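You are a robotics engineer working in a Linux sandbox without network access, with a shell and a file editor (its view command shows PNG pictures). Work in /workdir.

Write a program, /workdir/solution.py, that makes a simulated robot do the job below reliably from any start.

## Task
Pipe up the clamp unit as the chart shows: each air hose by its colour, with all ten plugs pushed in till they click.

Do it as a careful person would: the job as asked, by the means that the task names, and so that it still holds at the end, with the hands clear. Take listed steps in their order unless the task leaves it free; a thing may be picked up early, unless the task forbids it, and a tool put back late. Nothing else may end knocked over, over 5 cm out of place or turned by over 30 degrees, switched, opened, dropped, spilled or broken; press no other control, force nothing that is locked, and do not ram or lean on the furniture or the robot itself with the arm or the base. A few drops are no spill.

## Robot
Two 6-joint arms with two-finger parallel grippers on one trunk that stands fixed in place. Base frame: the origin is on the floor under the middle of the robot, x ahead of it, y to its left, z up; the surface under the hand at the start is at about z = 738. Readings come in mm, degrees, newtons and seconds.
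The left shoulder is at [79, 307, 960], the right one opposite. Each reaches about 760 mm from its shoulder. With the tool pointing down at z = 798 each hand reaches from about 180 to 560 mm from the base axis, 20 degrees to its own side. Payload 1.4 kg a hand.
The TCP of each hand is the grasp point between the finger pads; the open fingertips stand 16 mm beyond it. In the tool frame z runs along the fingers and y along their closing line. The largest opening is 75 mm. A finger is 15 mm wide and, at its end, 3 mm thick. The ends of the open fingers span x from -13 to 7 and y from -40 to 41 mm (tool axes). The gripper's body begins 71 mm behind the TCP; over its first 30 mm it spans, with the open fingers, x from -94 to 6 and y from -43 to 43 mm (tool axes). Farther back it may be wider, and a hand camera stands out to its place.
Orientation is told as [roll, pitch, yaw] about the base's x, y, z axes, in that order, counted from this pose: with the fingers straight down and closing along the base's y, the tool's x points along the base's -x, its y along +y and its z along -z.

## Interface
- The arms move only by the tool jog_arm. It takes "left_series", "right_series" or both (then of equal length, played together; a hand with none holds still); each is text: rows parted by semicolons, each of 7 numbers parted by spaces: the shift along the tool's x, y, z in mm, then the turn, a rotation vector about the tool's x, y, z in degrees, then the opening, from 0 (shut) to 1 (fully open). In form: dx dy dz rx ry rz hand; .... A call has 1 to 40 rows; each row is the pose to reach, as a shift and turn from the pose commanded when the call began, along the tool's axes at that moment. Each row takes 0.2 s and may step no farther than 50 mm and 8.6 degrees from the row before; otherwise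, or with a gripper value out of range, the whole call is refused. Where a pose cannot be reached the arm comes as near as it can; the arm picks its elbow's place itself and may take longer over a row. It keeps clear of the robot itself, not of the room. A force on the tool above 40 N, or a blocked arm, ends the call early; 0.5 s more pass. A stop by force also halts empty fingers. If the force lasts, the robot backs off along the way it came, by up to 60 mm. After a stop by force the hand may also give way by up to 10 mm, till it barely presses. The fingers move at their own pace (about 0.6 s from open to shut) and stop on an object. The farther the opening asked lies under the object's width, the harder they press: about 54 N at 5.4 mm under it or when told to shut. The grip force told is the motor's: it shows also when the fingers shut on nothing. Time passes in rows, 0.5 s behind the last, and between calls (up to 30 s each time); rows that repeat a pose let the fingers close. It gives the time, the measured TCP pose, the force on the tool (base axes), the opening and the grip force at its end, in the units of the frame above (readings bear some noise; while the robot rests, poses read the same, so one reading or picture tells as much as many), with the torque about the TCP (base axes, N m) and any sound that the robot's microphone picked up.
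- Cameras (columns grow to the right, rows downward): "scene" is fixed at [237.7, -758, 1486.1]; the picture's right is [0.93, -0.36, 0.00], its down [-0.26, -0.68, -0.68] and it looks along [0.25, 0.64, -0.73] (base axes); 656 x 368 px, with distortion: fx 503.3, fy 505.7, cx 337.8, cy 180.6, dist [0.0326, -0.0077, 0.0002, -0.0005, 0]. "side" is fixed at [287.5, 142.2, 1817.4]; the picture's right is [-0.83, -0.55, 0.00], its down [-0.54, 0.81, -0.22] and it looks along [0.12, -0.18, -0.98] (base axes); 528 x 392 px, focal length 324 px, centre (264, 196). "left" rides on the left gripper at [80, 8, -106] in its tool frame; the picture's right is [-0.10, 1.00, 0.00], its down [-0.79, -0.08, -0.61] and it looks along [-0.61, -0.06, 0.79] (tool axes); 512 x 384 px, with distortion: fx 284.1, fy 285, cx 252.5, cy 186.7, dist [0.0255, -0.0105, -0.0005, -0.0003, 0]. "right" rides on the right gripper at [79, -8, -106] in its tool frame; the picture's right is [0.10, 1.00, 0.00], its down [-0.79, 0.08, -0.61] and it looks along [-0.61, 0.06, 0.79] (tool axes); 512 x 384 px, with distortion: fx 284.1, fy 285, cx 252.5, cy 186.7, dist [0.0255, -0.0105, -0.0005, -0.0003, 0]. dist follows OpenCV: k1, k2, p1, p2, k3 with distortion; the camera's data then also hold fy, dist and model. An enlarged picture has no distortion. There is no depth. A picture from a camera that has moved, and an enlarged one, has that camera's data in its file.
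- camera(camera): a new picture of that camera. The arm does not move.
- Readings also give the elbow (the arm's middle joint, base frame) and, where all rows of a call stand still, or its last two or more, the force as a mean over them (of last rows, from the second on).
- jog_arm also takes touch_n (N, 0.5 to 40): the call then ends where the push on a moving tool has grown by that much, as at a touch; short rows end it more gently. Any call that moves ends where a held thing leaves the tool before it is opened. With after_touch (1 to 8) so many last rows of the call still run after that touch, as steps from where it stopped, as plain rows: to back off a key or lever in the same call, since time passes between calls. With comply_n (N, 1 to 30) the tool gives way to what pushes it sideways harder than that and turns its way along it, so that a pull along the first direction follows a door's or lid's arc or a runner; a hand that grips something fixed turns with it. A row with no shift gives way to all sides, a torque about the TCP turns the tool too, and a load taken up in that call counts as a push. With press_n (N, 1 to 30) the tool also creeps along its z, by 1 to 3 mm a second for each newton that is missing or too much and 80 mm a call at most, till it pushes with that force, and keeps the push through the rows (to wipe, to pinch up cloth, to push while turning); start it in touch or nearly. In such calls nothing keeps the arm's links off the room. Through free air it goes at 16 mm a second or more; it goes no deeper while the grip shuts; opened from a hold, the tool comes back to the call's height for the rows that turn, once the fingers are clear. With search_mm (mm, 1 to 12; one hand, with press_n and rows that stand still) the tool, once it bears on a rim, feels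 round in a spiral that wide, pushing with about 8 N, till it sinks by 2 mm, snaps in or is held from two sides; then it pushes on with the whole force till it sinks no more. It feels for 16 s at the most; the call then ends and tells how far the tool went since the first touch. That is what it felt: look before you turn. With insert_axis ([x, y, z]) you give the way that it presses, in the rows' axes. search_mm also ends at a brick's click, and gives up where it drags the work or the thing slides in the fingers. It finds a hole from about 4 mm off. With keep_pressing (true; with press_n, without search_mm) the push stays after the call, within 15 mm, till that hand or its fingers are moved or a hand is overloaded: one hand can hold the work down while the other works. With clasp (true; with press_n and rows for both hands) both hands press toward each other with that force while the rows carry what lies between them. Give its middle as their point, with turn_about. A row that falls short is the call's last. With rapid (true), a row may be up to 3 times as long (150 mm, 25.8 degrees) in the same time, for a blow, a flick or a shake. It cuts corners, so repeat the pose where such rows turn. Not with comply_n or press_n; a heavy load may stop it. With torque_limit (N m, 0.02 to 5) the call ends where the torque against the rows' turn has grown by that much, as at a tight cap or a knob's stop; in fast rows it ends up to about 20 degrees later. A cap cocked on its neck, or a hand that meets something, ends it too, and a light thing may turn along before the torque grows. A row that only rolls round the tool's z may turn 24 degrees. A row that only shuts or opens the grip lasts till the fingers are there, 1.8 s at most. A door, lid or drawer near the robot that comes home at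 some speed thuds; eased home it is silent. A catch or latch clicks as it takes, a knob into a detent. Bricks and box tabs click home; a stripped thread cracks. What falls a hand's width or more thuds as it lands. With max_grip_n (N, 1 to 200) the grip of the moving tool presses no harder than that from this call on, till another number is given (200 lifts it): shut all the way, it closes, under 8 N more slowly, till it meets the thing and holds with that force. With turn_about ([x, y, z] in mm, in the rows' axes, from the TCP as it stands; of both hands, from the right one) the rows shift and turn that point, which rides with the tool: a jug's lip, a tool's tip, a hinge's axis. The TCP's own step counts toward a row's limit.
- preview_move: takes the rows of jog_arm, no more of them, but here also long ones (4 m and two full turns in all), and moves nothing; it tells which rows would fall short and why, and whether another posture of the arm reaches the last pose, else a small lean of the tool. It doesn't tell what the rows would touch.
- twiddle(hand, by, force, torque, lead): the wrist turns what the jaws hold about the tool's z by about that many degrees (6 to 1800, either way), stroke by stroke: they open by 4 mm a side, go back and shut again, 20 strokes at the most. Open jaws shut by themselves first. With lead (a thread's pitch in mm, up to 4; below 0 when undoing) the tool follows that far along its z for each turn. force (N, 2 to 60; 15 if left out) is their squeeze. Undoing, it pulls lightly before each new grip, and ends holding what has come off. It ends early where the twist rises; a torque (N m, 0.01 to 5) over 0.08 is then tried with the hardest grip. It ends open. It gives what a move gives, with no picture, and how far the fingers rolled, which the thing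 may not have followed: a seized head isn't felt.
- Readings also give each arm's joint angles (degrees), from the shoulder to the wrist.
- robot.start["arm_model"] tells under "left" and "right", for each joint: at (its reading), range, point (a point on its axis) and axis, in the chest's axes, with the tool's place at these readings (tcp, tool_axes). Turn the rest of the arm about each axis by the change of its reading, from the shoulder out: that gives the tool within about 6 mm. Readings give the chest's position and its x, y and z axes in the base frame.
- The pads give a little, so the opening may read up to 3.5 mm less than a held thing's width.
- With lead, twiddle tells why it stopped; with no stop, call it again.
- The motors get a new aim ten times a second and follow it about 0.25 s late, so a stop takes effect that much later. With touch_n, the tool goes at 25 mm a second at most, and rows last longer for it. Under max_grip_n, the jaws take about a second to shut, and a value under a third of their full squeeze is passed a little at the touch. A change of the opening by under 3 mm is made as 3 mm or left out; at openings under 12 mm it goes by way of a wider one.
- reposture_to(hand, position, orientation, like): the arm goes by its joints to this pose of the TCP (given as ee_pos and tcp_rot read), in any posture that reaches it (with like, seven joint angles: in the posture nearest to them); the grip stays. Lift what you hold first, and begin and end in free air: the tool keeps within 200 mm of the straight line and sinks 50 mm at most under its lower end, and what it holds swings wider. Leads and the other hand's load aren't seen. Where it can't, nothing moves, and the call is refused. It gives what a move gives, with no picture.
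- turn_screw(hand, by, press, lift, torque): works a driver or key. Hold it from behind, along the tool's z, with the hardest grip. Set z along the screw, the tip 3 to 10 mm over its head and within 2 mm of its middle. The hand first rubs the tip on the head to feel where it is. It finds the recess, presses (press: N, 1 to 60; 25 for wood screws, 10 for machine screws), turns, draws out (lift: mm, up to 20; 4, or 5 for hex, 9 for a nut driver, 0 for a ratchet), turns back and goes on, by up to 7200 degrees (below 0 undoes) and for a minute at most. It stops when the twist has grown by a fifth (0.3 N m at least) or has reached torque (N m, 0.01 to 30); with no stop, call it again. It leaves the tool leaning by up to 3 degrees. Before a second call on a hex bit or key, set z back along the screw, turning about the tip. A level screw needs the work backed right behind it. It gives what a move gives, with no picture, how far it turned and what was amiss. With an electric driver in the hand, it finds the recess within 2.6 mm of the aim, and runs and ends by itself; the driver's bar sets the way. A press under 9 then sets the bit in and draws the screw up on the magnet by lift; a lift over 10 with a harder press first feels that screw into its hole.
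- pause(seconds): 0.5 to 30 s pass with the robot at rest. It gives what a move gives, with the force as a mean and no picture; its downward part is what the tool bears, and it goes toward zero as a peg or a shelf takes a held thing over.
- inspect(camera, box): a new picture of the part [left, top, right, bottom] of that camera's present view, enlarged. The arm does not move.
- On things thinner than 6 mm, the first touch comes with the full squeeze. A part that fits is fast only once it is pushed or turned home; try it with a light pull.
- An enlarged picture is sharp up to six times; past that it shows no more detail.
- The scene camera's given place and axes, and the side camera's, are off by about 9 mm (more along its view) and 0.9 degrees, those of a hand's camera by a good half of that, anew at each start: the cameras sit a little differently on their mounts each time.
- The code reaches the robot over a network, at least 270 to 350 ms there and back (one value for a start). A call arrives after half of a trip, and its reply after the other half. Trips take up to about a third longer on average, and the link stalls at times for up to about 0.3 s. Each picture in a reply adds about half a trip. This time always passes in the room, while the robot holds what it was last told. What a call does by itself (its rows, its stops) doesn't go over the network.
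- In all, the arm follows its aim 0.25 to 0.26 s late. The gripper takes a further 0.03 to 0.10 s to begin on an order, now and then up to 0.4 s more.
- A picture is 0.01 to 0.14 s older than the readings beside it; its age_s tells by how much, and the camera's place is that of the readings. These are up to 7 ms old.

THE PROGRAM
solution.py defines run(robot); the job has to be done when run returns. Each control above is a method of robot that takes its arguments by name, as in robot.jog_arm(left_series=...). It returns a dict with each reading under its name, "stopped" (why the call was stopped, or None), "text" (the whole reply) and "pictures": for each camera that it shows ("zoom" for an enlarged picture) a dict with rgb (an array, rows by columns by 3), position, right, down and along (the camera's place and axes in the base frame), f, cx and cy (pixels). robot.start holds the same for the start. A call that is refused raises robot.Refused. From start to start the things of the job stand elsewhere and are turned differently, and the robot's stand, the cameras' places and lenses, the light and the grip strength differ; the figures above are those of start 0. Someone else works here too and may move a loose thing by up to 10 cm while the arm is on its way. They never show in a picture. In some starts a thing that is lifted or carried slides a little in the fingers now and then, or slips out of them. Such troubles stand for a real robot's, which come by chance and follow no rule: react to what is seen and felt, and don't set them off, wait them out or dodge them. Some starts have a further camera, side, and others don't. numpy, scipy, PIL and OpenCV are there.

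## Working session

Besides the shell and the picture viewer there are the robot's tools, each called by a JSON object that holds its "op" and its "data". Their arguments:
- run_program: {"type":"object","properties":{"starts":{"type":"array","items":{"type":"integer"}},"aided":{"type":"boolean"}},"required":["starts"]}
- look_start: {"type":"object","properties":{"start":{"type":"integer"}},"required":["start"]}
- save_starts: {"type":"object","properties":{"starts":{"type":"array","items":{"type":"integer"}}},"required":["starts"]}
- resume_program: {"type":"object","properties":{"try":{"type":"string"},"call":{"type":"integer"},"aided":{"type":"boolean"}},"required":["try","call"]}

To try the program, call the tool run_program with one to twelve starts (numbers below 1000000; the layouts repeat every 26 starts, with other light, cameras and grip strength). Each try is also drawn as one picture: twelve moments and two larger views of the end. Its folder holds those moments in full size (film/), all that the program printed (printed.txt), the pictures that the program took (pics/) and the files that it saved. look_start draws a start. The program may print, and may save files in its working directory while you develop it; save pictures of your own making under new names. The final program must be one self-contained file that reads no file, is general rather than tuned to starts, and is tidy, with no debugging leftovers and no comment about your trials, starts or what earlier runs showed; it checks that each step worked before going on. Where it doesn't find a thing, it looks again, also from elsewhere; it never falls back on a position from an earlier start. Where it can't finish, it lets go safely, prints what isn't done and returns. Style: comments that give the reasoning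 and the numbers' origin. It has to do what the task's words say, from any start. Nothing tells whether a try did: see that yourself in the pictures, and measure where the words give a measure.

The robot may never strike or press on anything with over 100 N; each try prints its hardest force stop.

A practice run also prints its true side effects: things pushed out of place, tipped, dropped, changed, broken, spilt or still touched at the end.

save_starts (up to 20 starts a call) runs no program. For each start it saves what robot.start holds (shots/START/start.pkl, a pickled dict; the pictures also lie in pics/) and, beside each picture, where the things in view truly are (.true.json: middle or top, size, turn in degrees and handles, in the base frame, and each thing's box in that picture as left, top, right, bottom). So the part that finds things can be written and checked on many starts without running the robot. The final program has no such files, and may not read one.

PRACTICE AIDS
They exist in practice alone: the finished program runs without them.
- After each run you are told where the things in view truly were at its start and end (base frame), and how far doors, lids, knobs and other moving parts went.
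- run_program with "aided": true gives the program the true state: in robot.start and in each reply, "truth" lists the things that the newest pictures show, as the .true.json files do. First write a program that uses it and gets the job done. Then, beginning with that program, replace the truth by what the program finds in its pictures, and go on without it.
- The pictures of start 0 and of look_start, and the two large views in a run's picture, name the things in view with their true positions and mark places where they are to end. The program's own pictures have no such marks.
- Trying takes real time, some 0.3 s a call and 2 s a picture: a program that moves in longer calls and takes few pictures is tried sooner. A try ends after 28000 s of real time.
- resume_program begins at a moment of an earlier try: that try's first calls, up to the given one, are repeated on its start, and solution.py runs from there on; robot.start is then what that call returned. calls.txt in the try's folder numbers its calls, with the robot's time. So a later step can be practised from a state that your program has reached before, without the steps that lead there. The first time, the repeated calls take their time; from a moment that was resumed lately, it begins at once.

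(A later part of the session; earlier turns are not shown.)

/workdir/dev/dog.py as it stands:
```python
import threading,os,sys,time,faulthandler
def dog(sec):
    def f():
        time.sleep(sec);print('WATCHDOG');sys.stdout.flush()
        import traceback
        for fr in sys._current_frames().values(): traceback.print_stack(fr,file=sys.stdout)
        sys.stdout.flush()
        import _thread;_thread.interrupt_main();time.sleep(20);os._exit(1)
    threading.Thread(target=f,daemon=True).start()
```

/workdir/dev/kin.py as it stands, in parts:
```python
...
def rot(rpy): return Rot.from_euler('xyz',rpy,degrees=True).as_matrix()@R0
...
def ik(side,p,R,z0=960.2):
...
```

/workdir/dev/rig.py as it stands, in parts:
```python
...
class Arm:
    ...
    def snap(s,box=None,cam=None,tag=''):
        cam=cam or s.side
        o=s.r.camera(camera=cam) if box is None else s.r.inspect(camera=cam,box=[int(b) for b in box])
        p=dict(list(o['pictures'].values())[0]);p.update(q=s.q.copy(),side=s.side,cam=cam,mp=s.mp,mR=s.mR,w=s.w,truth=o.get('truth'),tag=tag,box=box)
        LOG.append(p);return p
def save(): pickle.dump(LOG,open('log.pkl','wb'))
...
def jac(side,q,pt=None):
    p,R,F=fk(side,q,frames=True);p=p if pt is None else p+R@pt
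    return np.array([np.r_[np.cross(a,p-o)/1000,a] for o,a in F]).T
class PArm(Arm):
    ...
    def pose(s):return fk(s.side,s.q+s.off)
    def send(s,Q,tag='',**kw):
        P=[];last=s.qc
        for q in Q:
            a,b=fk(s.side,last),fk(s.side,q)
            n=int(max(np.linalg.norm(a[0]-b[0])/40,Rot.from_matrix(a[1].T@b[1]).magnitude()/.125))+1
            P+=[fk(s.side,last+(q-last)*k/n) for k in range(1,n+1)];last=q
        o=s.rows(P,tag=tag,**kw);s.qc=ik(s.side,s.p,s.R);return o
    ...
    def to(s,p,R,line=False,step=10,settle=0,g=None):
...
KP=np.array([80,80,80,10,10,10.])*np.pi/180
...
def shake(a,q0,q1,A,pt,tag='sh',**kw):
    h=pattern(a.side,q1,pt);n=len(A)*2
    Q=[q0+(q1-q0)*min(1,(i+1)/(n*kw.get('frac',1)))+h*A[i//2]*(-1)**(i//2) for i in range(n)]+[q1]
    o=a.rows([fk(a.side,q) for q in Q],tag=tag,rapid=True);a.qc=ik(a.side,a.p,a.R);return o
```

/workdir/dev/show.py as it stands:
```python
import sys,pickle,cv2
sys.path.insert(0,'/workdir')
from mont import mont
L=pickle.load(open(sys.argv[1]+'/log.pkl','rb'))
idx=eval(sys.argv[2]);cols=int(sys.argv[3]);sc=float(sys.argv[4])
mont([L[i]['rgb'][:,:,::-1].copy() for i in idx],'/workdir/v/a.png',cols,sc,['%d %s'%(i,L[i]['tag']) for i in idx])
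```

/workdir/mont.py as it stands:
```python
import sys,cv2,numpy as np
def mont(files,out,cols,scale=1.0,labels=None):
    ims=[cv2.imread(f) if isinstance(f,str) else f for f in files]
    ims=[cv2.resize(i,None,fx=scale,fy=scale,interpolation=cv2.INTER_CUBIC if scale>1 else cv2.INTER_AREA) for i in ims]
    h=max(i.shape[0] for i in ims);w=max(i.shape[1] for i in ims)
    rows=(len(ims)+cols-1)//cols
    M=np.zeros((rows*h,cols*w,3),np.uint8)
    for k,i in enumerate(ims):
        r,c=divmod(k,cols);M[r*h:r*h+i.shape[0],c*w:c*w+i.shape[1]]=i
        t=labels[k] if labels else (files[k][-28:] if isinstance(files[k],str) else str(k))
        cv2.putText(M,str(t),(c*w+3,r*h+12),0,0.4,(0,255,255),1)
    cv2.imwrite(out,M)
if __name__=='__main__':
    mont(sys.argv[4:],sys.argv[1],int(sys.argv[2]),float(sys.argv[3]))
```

View /workdir/v/a.png

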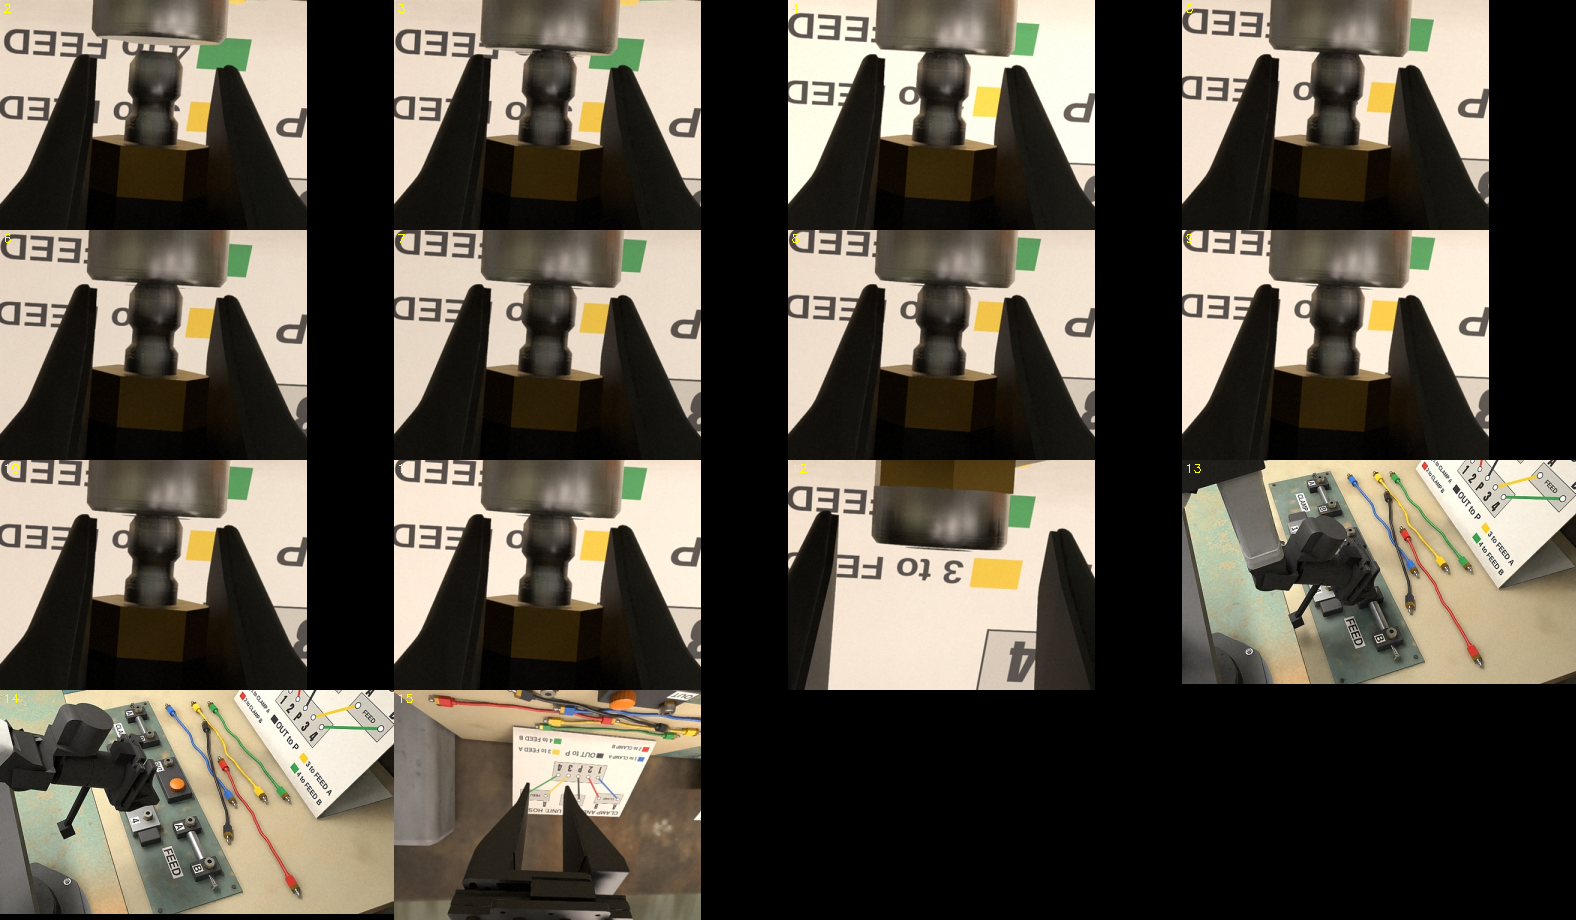

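```bash
cd /workdir; cat > solution.py <<'E'
import sys;sys.path.insert(0,'/workdir/dev')
from rig import *
from dog import dog
def tr(p,c='black'):
    print('TRUTH',[(t['centre'],t['tilt'],t['yaw']) for t in p['truth'] if t['name']==c+' hose plug'])
def run(robot):
    dog(600)
    a=PArm(robot,'right',[1.72,-.09,.62,-3.62,.78,-.64])
    G=np.array([-3,0,11.5]);up=np.array([0,0,1.])
    def st():
        p,R=a.pose();print('  G',p+R@G);tr(a.snap([200,110,313,195]))
    d=np.array([-7,-332,0.]);d/=np.linalg.norm(d);c=np.array([557,-349,746.])-5*d+[11.8,12.6,-3.5]
    R=rot([0,32,90])
    Q=lambda h:ik('right',c-R@G+h*up,R)-a.off
    a.to(c-R@G+50*up,R,g=.42)
    shake(a,a.q,Q(15),np.linspace(1.6,.8,6),G,frac=.6);st()
    shake(a,a.q,Q(0),np.linspace(1.6,.6,8),G,frac=.6);st()
    a.g=0;a.send([a.qc]*2,'shut');st()
    a.to(c-R@G+100*up,R,line=True,step=15)
    c=np.array([488.7,-280.5,772.8])+25*up
    R=rot([0,-58,3])
    a.to(c-R@G+60*up,R)
    shake(a,a.q,Q(12),np.linspace(2,.6,10),G,frac=.4);st()
    e=a.pose()[0]+a.pose()[1]@G-c-12*up;print(e);c=c-e
    shake(a,Q(12),Q(4),np.linspace(1.8,.7,8),G,frac=.4);st()
    shake(a,Q(4),Q(-4),np.linspace(1.4,.7,6),G,frac=.6);st()
    for F in (0,4,8,12,16,20,25):
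        q=Q(-13);dq=jac('right',q,G).T@[0,0,-F,0,0,0]/KP
        o=a.send([(a.qc+q+dq)/2,q+dq,q+dq,q+dq],'push%d'%F);st()
        if 'click' in o['text']:break
    a.send([(a.q+a.qc)/2,a.q]);a.g=.4;a.send([a.qc]*2);st()
    a.snap([200,80,550,340],'scene')
    p,R=a.pose();a.to(p-30*R[:,2]+20*up,R,line=True);a.to(p-90*R[:,2]+60*up,R,line=True)
    tr(a.snap([200,80,550,340],'scene'));a.snap([0,0,512,384])
    save()
E
```

```text
(no output)
```

{"op": "run_program", "data": {"starts": [0], "aided": true}}

```text
start 0: the program crashed; ended at 15 s after 7 calls; force stops 0; side effects: ah black hose b is still touched; picture: runs/011_start0/film.png
truly, at the start (base frame, mm): black air hose middle [561.0, -183.0, 742.0]; black hose plug middle [564.0, -17.0, 746.0], turned -11.0 degrees; black hose plug middle [557.0, -349.0, 746.0], turned -14.0 degrees; blue air hose middle [587.0, -89.0, 742.0]; blue hose plug middle [581.0, 77.0, 746.0], turned -7.0 degrees; blue hose plug middle [592.0, -255.0, 746.0], turned -8.0 degrees; red air hose middle [614.0, -315.0, 742.0]; red hose plug middle [622.0, -149.0, 746.0], turned -13.0 degrees; red hose plug middle [604.0, -481.0, 746.0], turned -14.0 degrees; yellow air hose middle [654.0, -103.0, 742.0]; yellow hose plug middle [649.0, 63.0, 746.0], turned -4.0 degrees; yellow hose plug middle [658.0, -269.0, 746.0], turned -7.0 degrees; green air hose middle [697.0, -121.0, 742.0]; green hose plug middle [689.0, 45.0, 746.0], turned -7.0 degrees; green hose plug middle [705.0, -287.0, 746.0], turned -11.0 degrees; bronze element middle [523.0, 357.0, 759.0], turned -93.0 degrees
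truly, at the end (base frame, mm): black air hose middle [562.0, -183.0, 742.0]; black hose plug middle [564.0, -17.0, 746.0], turned -1.0 degrees; black hose plug middle [560.0, -349.0, 746.0], turned 61.0 degrees; blue air hose middle [587.0, -89.0, 742.0]; blue hose plug middle [581.0, 77.0, 746.0], turned -7.0 degrees; blue hose plug middle [592.0, -255.0, 746.0], turned -8.0 degrees; red air hose middle [614.0, -315.0, 742.0]; red hose plug middle [622.0, -149.0, 746.0], turned -13.0 degrees; red hose plug middle [604.0, -481.0, 746.0], turned -14.0 degrees; yellow air hose middle [654.0, -103.0, 742.0]; yellow hose plug middle [649.0, 63.0, 746.0], turned -4.0 degrees; yellow hose plug middle [658.0, -269.0, 746.0], turned -7.0 degrees; green air hose middle [697.0, -121.0, 742.0]; green hose plug middle [689.0, 45.0, 746.0], turned -7.0 degrees; green hose plug middle [705.0, -287.0, 746.0], turned -11.0 degrees; bronze element middle [523.0, 357.0, 759.0], turned -93.0 degrees
fol 3.8 cmd [ 557.7 -341.9  805.5] err [ 0.1 -1.8  0.7] dq [-0.6 -1.   1.1 -1.  -1.5  0.8] F [-12.3  -2.4   1.2] w 31.4 0.1 
sh 7.3 cmd [ 557.2 -343.1  771.1] err [-1.2  0.6 -0.1] dq [-0.  -0.4  0.6 -0.2 -0.5  0.1] F [0.2 0.6 0.7] w 31.4 0.0 
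  G [ 567.8 -330.7  757.5]
TRUTH [([564.0, -17.0, 746.0], 90, -11.0), ([557.0, -349.0, 746.0], 90, -14.0)]
sh 12.1 cmd [ 557.2 -343.1  756.1] err [2.4 1.5 3.8] dq [-0.  -0.4 -0.3  0.  -0.4  0.1] F [4.1 0.2 0.2] w 31.4 0.0 
  G [ 571.4 -330.   746.5]
TRUTH [([564.0, -17.0, 746.0], 90, -11.0), ([557.0, -349.0, 746.0], 90, -14.0)]
shut 14.1 cmd [ 557.2 -343.1  756.1] err [1.9 1.9 4.2] dq [ 0.1 -0.3 -0.6  0.4 -0.4  0.1] F [-9.5 -2.   1.1] w 17.1 53.9 
  G [ 570.8 -329.4  746.8]
TRUTH [([564.0, -17.0, 746.0], 90, -1.0), ([560.0, -349.0, 746.0], 90, 61.0)]
Traceback (most recent call last):
  File "solution.py", line 19, in run
    a.to(c-R@G+100*up,R,line=True,step=15)
    ~~~~^^^^^^^^^^^^^^^^^^^^^^^^^^^^^^^^^^
  File "/workdir/dev/rig.py", line 82, in to
    qt=ik(s.side,p,R)-s.off;assert ok(qt,0),qt
                                   ~~^^^^^^
AssertionError: [  9.1  75.2  24.1  90.5 120.6 -76.6]
```

```bash
cd /workdir; D=$(ls -d runs/* | tail -1); grep -v -e '^left' -e '^right' -e '^chest' $D/printed.txt | head -24;  python3 dev/show.py $D "range(0,len(L))" 4 0.6
```

```text
fol 3.8 cmd [ 557.7 -341.9  805.5] err [ 0.1 -1.8  0.7] dq [-0.6 -1.   1.1 -1.  -1.5  0.8] F [-12.3  -2.4   1.2] w 31.4 0.1 
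sh 7.3 cmd [ 557.2 -343.1  771.1] err [-1.2  0.6 -0.1] dq [-0.  -0.4  0.6 -0.2 -0.5  0.1] F [0.2 0.6 0.7] w 31.4 0.0 
  G [ 567.8 -330.7  757.5]
TRUTH [([564.0, -17.0, 746.0], 90, -11.0), ([557.0, -349.0, 746.0], 90, -14.0)]
sh 12.1 cmd [ 557.2 -343.1  756.1] err [2.4 1.5 3.8] dq [-0.  -0.4 -0.3  0.  -0.4  0.1] F [4.1 0.2 0.2] w 31.4 0.0 
  G [ 571.4 -330.   746.5]
TRUTH [([564.0, -17.0, 746.0], 90, -11.0), ([557.0, -349.0, 746.0], 90, -14.0)]
shut 14.1 cmd [ 557.2 -343.1  756.1] err [1.9 1.9 4.2] dq [ 0.1 -0.3 -0.6  0.4 -0.4  0.1] F [-9.5 -2.   1.1] w 17.1 53.9 
  G [ 570.8 -329.4  746.8]
TRUTH [([564.0, -17.0, 746.0], 90, -1.0), ([560.0, -349.0, 746.0], 90, 61.0)]
Traceback (most recent call last):
  File "solution.py", line 19, in run
    a.to(c-R@G+100*up,R,line=True,step=15)
    ~~~~^^^^^^^^^^^^^^^^^^^^^^^^^^^^^^^^^^
  File "/workdir/dev/rig.py", line 82, in to
    qt=ik(s.side,p,R)-s.off;assert ok(qt,0),qt
                                   ~~^^^^^^
AssertionError: [  9.1  75.2  24.1  90.5 120.6 -76.6]
Traceback (most recent call last):
  File "/workdir/dev/show.py", line 4, in <module>
    L=pickle.load(open(sys.argv[1]+'/log.pkl','rb'))
                  ~~~~^^^^^^^^^^^^^^^^^^^^^^^^^^^^^
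FileNotFoundError: [Errno 2] No such file or directory: 'runs/011_start0/log.pkl'
```

View /workdir/v/a.png

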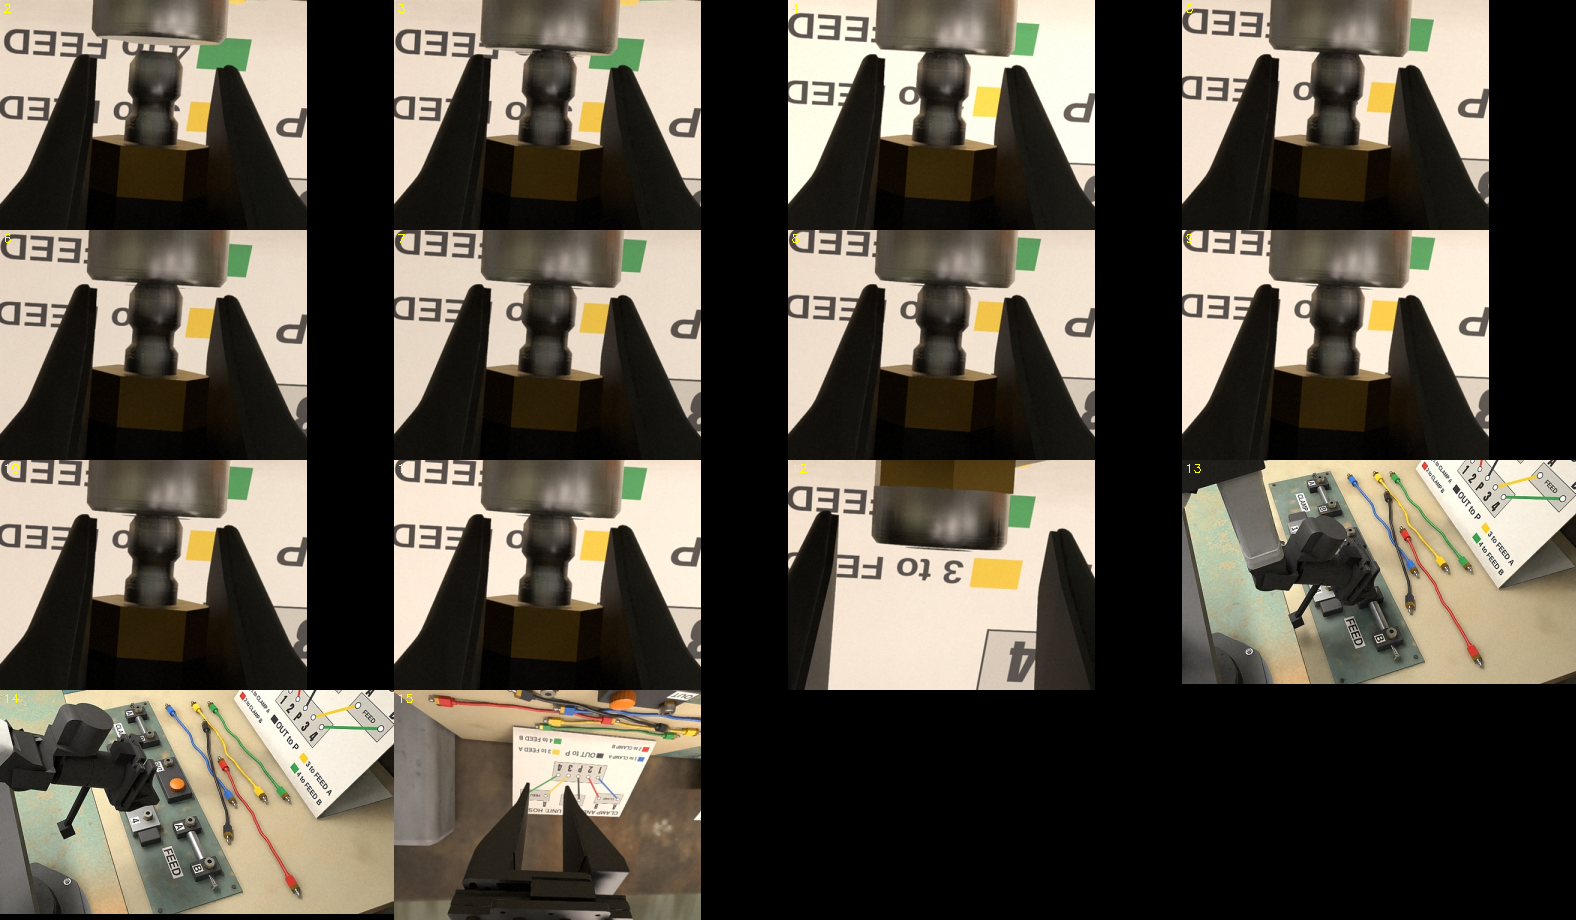

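```bash
cd /workdir && ls -la . dev runs && cat solution.py
```

```text
.:
total 44
drwxr-xr-x  8 agent agent 4096 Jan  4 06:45 .
drwxr-xr-x 22 root  root  4096 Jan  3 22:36 ..
drwxr-xr-x  3 agent agent 4096 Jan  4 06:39 dev
-rw-r--r--  1 agent agent  782 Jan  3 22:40 mont.py
drwxr-xr-x  2 agent agent 4096 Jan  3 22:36 pics
drwxr-xr-x 12 agent agent 4096 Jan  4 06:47 runs
drwxr-xr-x 28 agent agent 4096 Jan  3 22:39 shots
-rw-r--r--  1 agent agent 1602 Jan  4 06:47 solution.py
drwxr-xr-x  3 agent agent 4096 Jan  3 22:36 start0
drwxr-xr-x  2 agent agent 4096 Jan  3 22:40 v

dev:
total 1776
drwxr-xr-x 3 agent agent    4096 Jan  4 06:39 .
drwxr-xr-x 8 agent agent    4096 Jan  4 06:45 ..
drwxr-xr-x 2 agent agent    4096 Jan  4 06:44 __pycache__
-rw-r--r-- 1 agent agent    1038 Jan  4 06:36 armfit.py
-rw-r--r-- 1 agent agent    1735 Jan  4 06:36 armfit2.py
-rw-r--r-- 1 agent agent    1800 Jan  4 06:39 armfit3.py
-rw-r--r-- 1 agent agent    3437 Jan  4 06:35 ba0.py
-rw-r--r-- 1 agent agent 1080896 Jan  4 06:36 ba1.pkl
-rw-r--r-- 1 agent agent    5375 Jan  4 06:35 ba1.py
-rw-r--r-- 1 agent agent  668827 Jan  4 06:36 ba2.pkl
-rw-r--r-- 1 agent agent    4952 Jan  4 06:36 ba2.py
-rw-r--r-- 1 agent agent     400 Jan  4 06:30 dog.py
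-rw-r--r-- 1 agent agent    2391 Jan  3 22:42 kin.py
-rw-r--r-- 1 agent agent    5244 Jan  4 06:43 rig.py
-rw-r--r-- 1 agent agent     305 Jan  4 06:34 show.py

runs:
total 48
drwxr-xr-x 12 agent agent 4096 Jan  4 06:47 .
drwxr-xr-x  8 agent agent 4096 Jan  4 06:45 ..
drwxr-xr-x  4 agent agent 4096 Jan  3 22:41 003_start0
drwxr-xr-x  3 agent agent 4096 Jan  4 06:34 004_start0
drwxr-xr-x  4 agent agent 4096 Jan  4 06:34 005_start0
drwxr-xr-x  4 agent agent 4096 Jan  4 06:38 006_start0
drwxr-xr-x  4 agent agent 4096 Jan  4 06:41 007_start0
drwxr-xr-x  4 agent agent 4096 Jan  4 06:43 008_start0
drwxr-xr-x  4 agent agent 4096 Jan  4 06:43 008_start4
drwxr-xr-x  4 agent agent 4096 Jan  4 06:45 009_start0
drwxr-xr-x  4 agent agent 4096 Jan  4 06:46 010_start0
drwxr-xr-x  4 agent agent 4096 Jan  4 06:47 011_start0
import sys;sys.path.insert(0,'/workdir/dev')
from rig import *
from dog import dog
def tr(p,c='black'):
    print('TRUTH',[(t['centre'],t['tilt'],t['yaw']) for t in p['truth'] if t['name']==c+' hose plug'])
def run(robot):
    dog(600)
    a=PArm(robot,'right',[1.72,-.09,.62,-3.62,.78,-.64])
    G=np.array([-3,0,11.5]);up=np.array([0,0,1.])
    def st():
        p,R=a.pose();print('  G',p+R@G);tr(a.snap([200,110,313,195]))
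    d=np.array([-7,-332,0.]);d/=np.linalg.norm(d);c=np.array([557,-349,746.])-5*d+[11.8,12.6,-3.5]
    R=rot([0,32,90])
    Q=lambda h:ik('right',c-R@G+h*up,R)-a.off
    a.to(c-R@G+50*up,R,g=.42)
    shake(a,a.q,Q(15),np.linspace(1.6,.8,6),G,frac=.6);st()
    shake(a,a.q,Q(0),np.linspace(1.6,.6,8),G,frac=.6);st()
    a.g=0;a.send([a.qc]*2,'shut');st()
    a.to(c-R@G+100*up,R,line=True,step=15)
    c=np.array([488.7,-280.5,772.8])+25*up
    R=rot([0,-58,3])
    a.to(c-R@G+60*up,R)
    shake(a,a.q,Q(12),np.linspace(2,.6,10),G,frac=.4);st()
    e=a.pose()[0]+a.pose()[1]@G-c-12*up;print(e);c=c-e
    shake(a,Q(12),Q(4),np.linspace(1.8,.7,8),G,frac=.4);st()
    shake(a,Q(4),Q(-4),np.linspace(1.4,.7,6),G,frac=.6);st()
    for F in (0,4,8,12,16,20,25):
        q=Q(-13);dq=jac('right',q,G).T@[0,0,-F,0,0,0]/KP
        o=a.send([(a.qc+q+dq)/2,q+dq,q+dq,q+dq],'push%d'%F);st()
        if 'click' in o['text']:break
    a.send([(a.q+a.qc)/2,a.q]);a.g=.4;a.send([a.qc]*2);st()
    a.snap([200,80,550,340],'scene')
    p,R=a.pose();a.to(p-30*R[:,2]+20*up,R,line=True);a.to(p-90*R[:,2]+60*up,R,line=True)
    tr(a.snap([200,80,550,340],'scene'));a.snap([0,0,512,384])
    save()
```

```bash
cd /workdir && cat dev/kin.py dev/rig.py dev/dog.py dev/show.py
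```

```text
import numpy as np
from scipy.spatial.transform import Rotation as Rot
R0=np.diag([-1.,1,-1])
def rot(rpy): return Rot.from_euler('xyz',rpy,degrees=True).as_matrix()@R0
def Rx(a): c,s=np.cos(a),np.sin(a);return np.array([[1,0,0],[0,c,-s],[0,s,c]])
def Ry(a): c,s=np.cos(a),np.sin(a);return np.array([[c,0,s],[0,1,0],[-s,0,c]])
def Rz(a): c,s=np.cos(a),np.sin(a);return np.array([[c,-s,0],[s,c,0],[0,0,1]])
SG={'left':-1,'right':1}
L1,L2,A2,L3,L4,OX=264.,np.hypot(245,60),np.arctan2(60,245),74.2,166.1,44.0
def q6(q): return np.array([q[0],q[1],q[3],q[4],q[5],q[6]],float)
def fk(side,q,z0=960.2,frames=False):
    s=SG[side];a=np.radians(q)
    b=np.array([60.,-300*s,z0]);R=Rz(s*a[0]);F=[(b,R[:,2]*s)]
    p=b+R@[20,0,0];R=R@Ry(a[1]);F.append((p,R[:,1]))
    p=p+R@[0,0,L1];R=R@Ry(a[2]);F.append((p,R[:,1]))
    p=p+R@[-60,0,245];R=R@Ry(a[3]);F.append((p,R[:,1]))
    p=p+R@[0,0,L3];R=R@Rx(s*(a[4]-np.pi/2));F.append((p,R[:,0]*s))
    R=R@Rz(s*a[5]);F.append((p,R[:,2]*s))
    p=p+R@[OX,0,L4]
    return (p,R,F) if frames else (p,R)
LO=np.array([-148,-88,2,-88,2,-118.]);HI=np.array([173,118,175,88,178,118.])
def ik(side,p,R,z0=960.2):
    s=SG[side]
    w=np.array(p)-R@[OX,0,L4]-[60,-300*s,z0]
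    az=np.arctan2(w[1],w[0]);M=Rz(-az)@R
    z=M[:,2];pit=np.arctan2(z[0],z[2])%(2*np.pi);b=-np.arcsin(z[1])
    N=Rx(-b)@Ry(-pit)@M;c=np.arctan2(N[1,0],N[0,0])
    r=np.hypot(w[0],w[1])-20-L3*np.sin(pit);h=w[2]-L3*np.cos(pit)
    k=(r*r+h*h-L1*L1-L2*L2)/(2*L1*L2)
    if abs(k)>1:return None
    e=np.arccos(k);sh=np.arctan2(r,h)-np.arctan2(L2*np.sin(e),L1+L2*np.cos(e))
    return np.degrees([s*az,sh,e+A2,pit-sh-e-A2,s*b+np.pi/2,s*c])
def ok(q,m=3): return q is not None and np.all(q>LO+m) and np.all(q<HI-m)
if __name__=='__main__':
    import pickle
    for k in range(0,26,5):
        st=pickle.load(open(f'/workdir/shots/{k}/start.pkl','rb'))
        for side in SG:
            m=st['arm_model'][side];q=q6(m['at']);p,R=fk(side,q,0)
            print(st['chest position'],np.round(p-m['tcp'],2),np.abs(R.T-m['tool_axes']).max().round(4),np.round(ik(side,p,R,0)-q,3))
            c=st['pictures'][side];Rt=rot(st[side+'_tcp_rot'])
            print('   cam',np.round(Rt.T@(c['position']-st[side+'_ee_pos']),1),np.round(Rt.T@c['right'],3),np.round(Rt.T@c['along'],3),c['f'],c['cx'],c['cy'],c.get('dist'),c['rgb'].shape, st['pictures']['scene']['f'],st['pictures']['scene']['rgb'].shape)
import numpy as np,pickle,time
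from kin import *
np.set_printoptions(precision=1,suppress=True,linewidth=200)
LOG=[]
class Arm:
    def __init__(s,robot,side):
        s.r=robot;s.side=side;s.take(robot.start)
        s.p=s.mp.copy();s.R=s.mR.copy();s.g=s.w/75 if s.gf<5 else 0
    def take(s,o):
        d=s.side;s.o=o
        s.mp=np.array(o[d+'_ee_pos']);s.mR=rot(o[d+'_tcp_rot']);s.q=q6(o[d+'_joint angles']);s.w=o[d+'_grip_width'];s.f=np.array(o[d+'_wrist_force']);s.gf=o[d+'_grip_force']
    def rows(s,poses,tag='',**kw):
        for i in range(0,len(poses),40):
            P=poses[i:i+40]
            rows=';'.join(' '.join('%.3f'%x for x in [*(s.R.T@(p-s.p)),*Rot.from_matrix(s.R.T@R).as_rotvec(degrees=True),s.g]) for p,R in P)
            o=s.r.jog_arm(**{s.side+'_series':rows},**kw);s.take(o)
            s.p,s.R=np.array(P[-1][0],float),P[-1][1]
            qc=ik(s.side,s.p,s.R)
            extra={k:v for k,v in o.items() if not k.startswith(('left','right','chest','text','time','truth','pictures')) and v}
            print(tag,o['time_s'],'cmd',s.p,'err',s.mp-s.p,'dq',None if qc is None else s.q-qc,'F',s.f,'w',s.w,s.gf,extra or '')
            if o['stopped']:
                s.p=s.mp.copy();s.R=s.mR.copy();break
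        return o
    def go(s,p=None,R=None,g=None,step=30,hold=0,tag='go',**kw):
        if g is not None:s.g=g
        p=s.p if p is None else np.array(p,float);R=s.R if R is None else R
        w=Rot.from_matrix(s.R.T@R).as_rotvec()
        n=int(max(np.linalg.norm(p-s.p)/step,np.degrees(np.linalg.norm(w))/7))+1
        return s.rows([(s.p+(p-s.p)*k/n,s.R@Rot.from_rotvec(w*k/n).as_matrix()) for k in list(range(1,n+1))+[n]*hold],tag=tag,**kw)
    def goq(s,q,hold=0,tag='goq'):
        q0=ik(s.side,s.p,s.R);n=2
        for _ in range(200):
            P=[fk(s.side,q0+(q-q0)*k/n) for k in range(n+1)]
            if all(np.linalg.norm(a[0]-b[0])<35 and Rot.from_matrix(a[1].T@b[1]).magnitude()<.13 for a,b in zip(P,P[1:])):break
            n+=1
        return s.rows(P[1:]+P[-1:]*hold,tag=tag)
    def snap(s,box=None,cam=None,tag=''):
        cam=cam or s.side
        o=s.r.camera(camera=cam) if box is None else s.r.inspect(camera=cam,box=[int(b) for b in box])
        p=dict(list(o['pictures'].values())[0]);p.update(q=s.q.copy(),side=s.side,cam=cam,mp=s.mp,mR=s.mR,w=s.w,truth=o.get('truth'),tag=tag,box=box)
        LOG.append(p);return p
def save(): pickle.dump(LOG,open('log.pkl','wb'))
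def proj(c,P):
    d=np.array(P)-c['position'];z=d@c['along']
    return np.stack([c['cx']+c['f']*(d@c['right'])/z,c['cy']+c['f']*(d@c['down'])/z],-1)

def jac(side,q,pt=None):
    p,R,F=fk(side,q,frames=True);p=p if pt is None else p+R@pt
    return np.array([np.r_[np.cross(a,p-o)/1000,a] for o,a in F]).T
class PArm(Arm):
    def __init__(s,robot,side,off):
        Arm.__init__(s,robot,side);s.off=np.array(off);s.qc=ik(side,s.p,s.R)
        s.up=np.array([.4,1,.7,.9,.9,.9]);s.dn=-np.array([.4,1.1,1.3,.9,.9,.9])
    def take(s,o):
        Arm.take(s,o);s.q=(s.q+ik(s.side,s.mp,s.mR))/2;s.tq=np.array(o[s.side+'_ft_torque'])
    def pose(s):return fk(s.side,s.q+s.off)
    def send(s,Q,tag='',**kw):
        P=[];last=s.qc
        for q in Q:
            a,b=fk(s.side,last),fk(s.side,q)
            n=int(max(np.linalg.norm(a[0]-b[0])/40,Rot.from_matrix(a[1].T@b[1]).magnitude()/.125))+1
            P+=[fk(s.side,last+(q-last)*k/n) for k in range(1,n+1)];last=q
        o=s.rows(P,tag=tag,**kw);s.qc=ik(s.side,s.p,s.R);return o
    def follow(s,Q,tag='fol',gain=.8):
        C=[];last=s.q;ff=np.zeros(6)
        for q in Q:
            v=q-last;last=q;ff=np.where(v>.03,s.up,np.where(v<-.03,s.dn,ff/gain))*gain;C.append(q+ff)
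        return s.send(C+C[-1:],tag)
    def settle(s,qt,n=4,tol=.1):
        for it in range(n):
            e=qt-s.q;ep=fk(s.side,qt)[0]-fk(s.side,s.q)[0]
            print('   settle',np.round(e,2).tolist(),ep)
            if np.linalg.norm(ep)<.7 and abs(e).max()<.6:break
            cur=s.qc-s.q
            ff=np.where(e>0,np.maximum(cur,s.up*.85),np.minimum(cur,s.dn*.85))
            c=np.where(abs(e)>tol,qt+ff,s.q+cur*.6);q0=s.q
            s.send([c,c],'   s')
            d=s.q-q0;cur=s.qc-s.q
            s.up=np.where(d>.15,cur,s.up);s.dn=np.where(d<-.15,cur,s.dn)
    def to(s,p,R,line=False,step=10,settle=0,g=None):
        if g is not None:s.g=g
        qt=ik(s.side,p,R)-s.off;assert ok(qt,0),qt
        if line:
            p0,R1=s.pose();w=Rot.from_matrix(R1.T@R).as_rotvec();n=int(max(np.linalg.norm(p-p0)/step,np.linalg.norm(w)/.1))+1
            s.follow([ik(s.side,p0+(p-p0)*k/n,R1@Rot.from_rotvec(w*k/n).as_matrix())-s.off for k in range(1,n+1)])
        else:s.follow([s.q+(qt-s.q)*.02,qt])
        if settle:s.settle(qt,settle)

import itertools
KP=np.array([80,80,80,10,10,10.])*np.pi/180
def pattern(side,q,pt):
    h=np.array([.5,1.3,1.1,1.1,.9,.9]);J=jac(side,q,pt)[:3]
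    return min((h*s for s in itertools.product((1,-1),repeat=6)),key=lambda v:np.linalg.norm(J@v))
def shake(a,q0,q1,A,pt,tag='sh',**kw):
    h=pattern(a.side,q1,pt);n=len(A)*2
    Q=[q0+(q1-q0)*min(1,(i+1)/(n*kw.get('frac',1)))+h*A[i//2]*(-1)**(i//2) for i in range(n)]+[q1]
    o=a.rows([fk(a.side,q) for q in Q],tag=tag,rapid=True);a.qc=ik(a.side,a.p,a.R);return o
import threading,os,sys,time,faulthandler
def dog(sec):
    def f():
        time.sleep(sec);print('WATCHDOG');sys.stdout.flush()
        import traceback
        for fr in sys._current_frames().values(): traceback.print_stack(fr,file=sys.stdout)
        sys.stdout.flush()
        import _thread;_thread.interrupt_main();time.sleep(20);os._exit(1)
    threading.Thread(target=f,daemon=True).start()
import sys,pickle,cv2
sys.path.insert(0,'/workdir')
from mont import mont
L=pickle.load(open(sys.argv[1]+'/log.pkl','rb'))
idx=eval(sys.argv[2]);cols=int(sys.argv[3]);sc=float(sys.argv[4])
mont([L[i]['rgb'][:,:,::-1].copy() for i in idx],'/workdir/v/a.png',cols,sc,['%d %s'%(i,L[i]['tag']) for i in idx])
```

```bash
cd /workdir && sed -i 's/a.to(c-R@G+100\*up,R,line=True,step=15)/a.to(c-R@G+30*up,R,line=True,step=15);a.to(c-R@G+100*up-[70,0,0],R,line=True,step=15)/' solution.py && python3 mont.py v/a.png 2 1.3 start0/pics/000_scene.png start0/pics/000_side.png start0/pics/000_right.png start0/pics/000_left.png
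```

```text
(no output)
```

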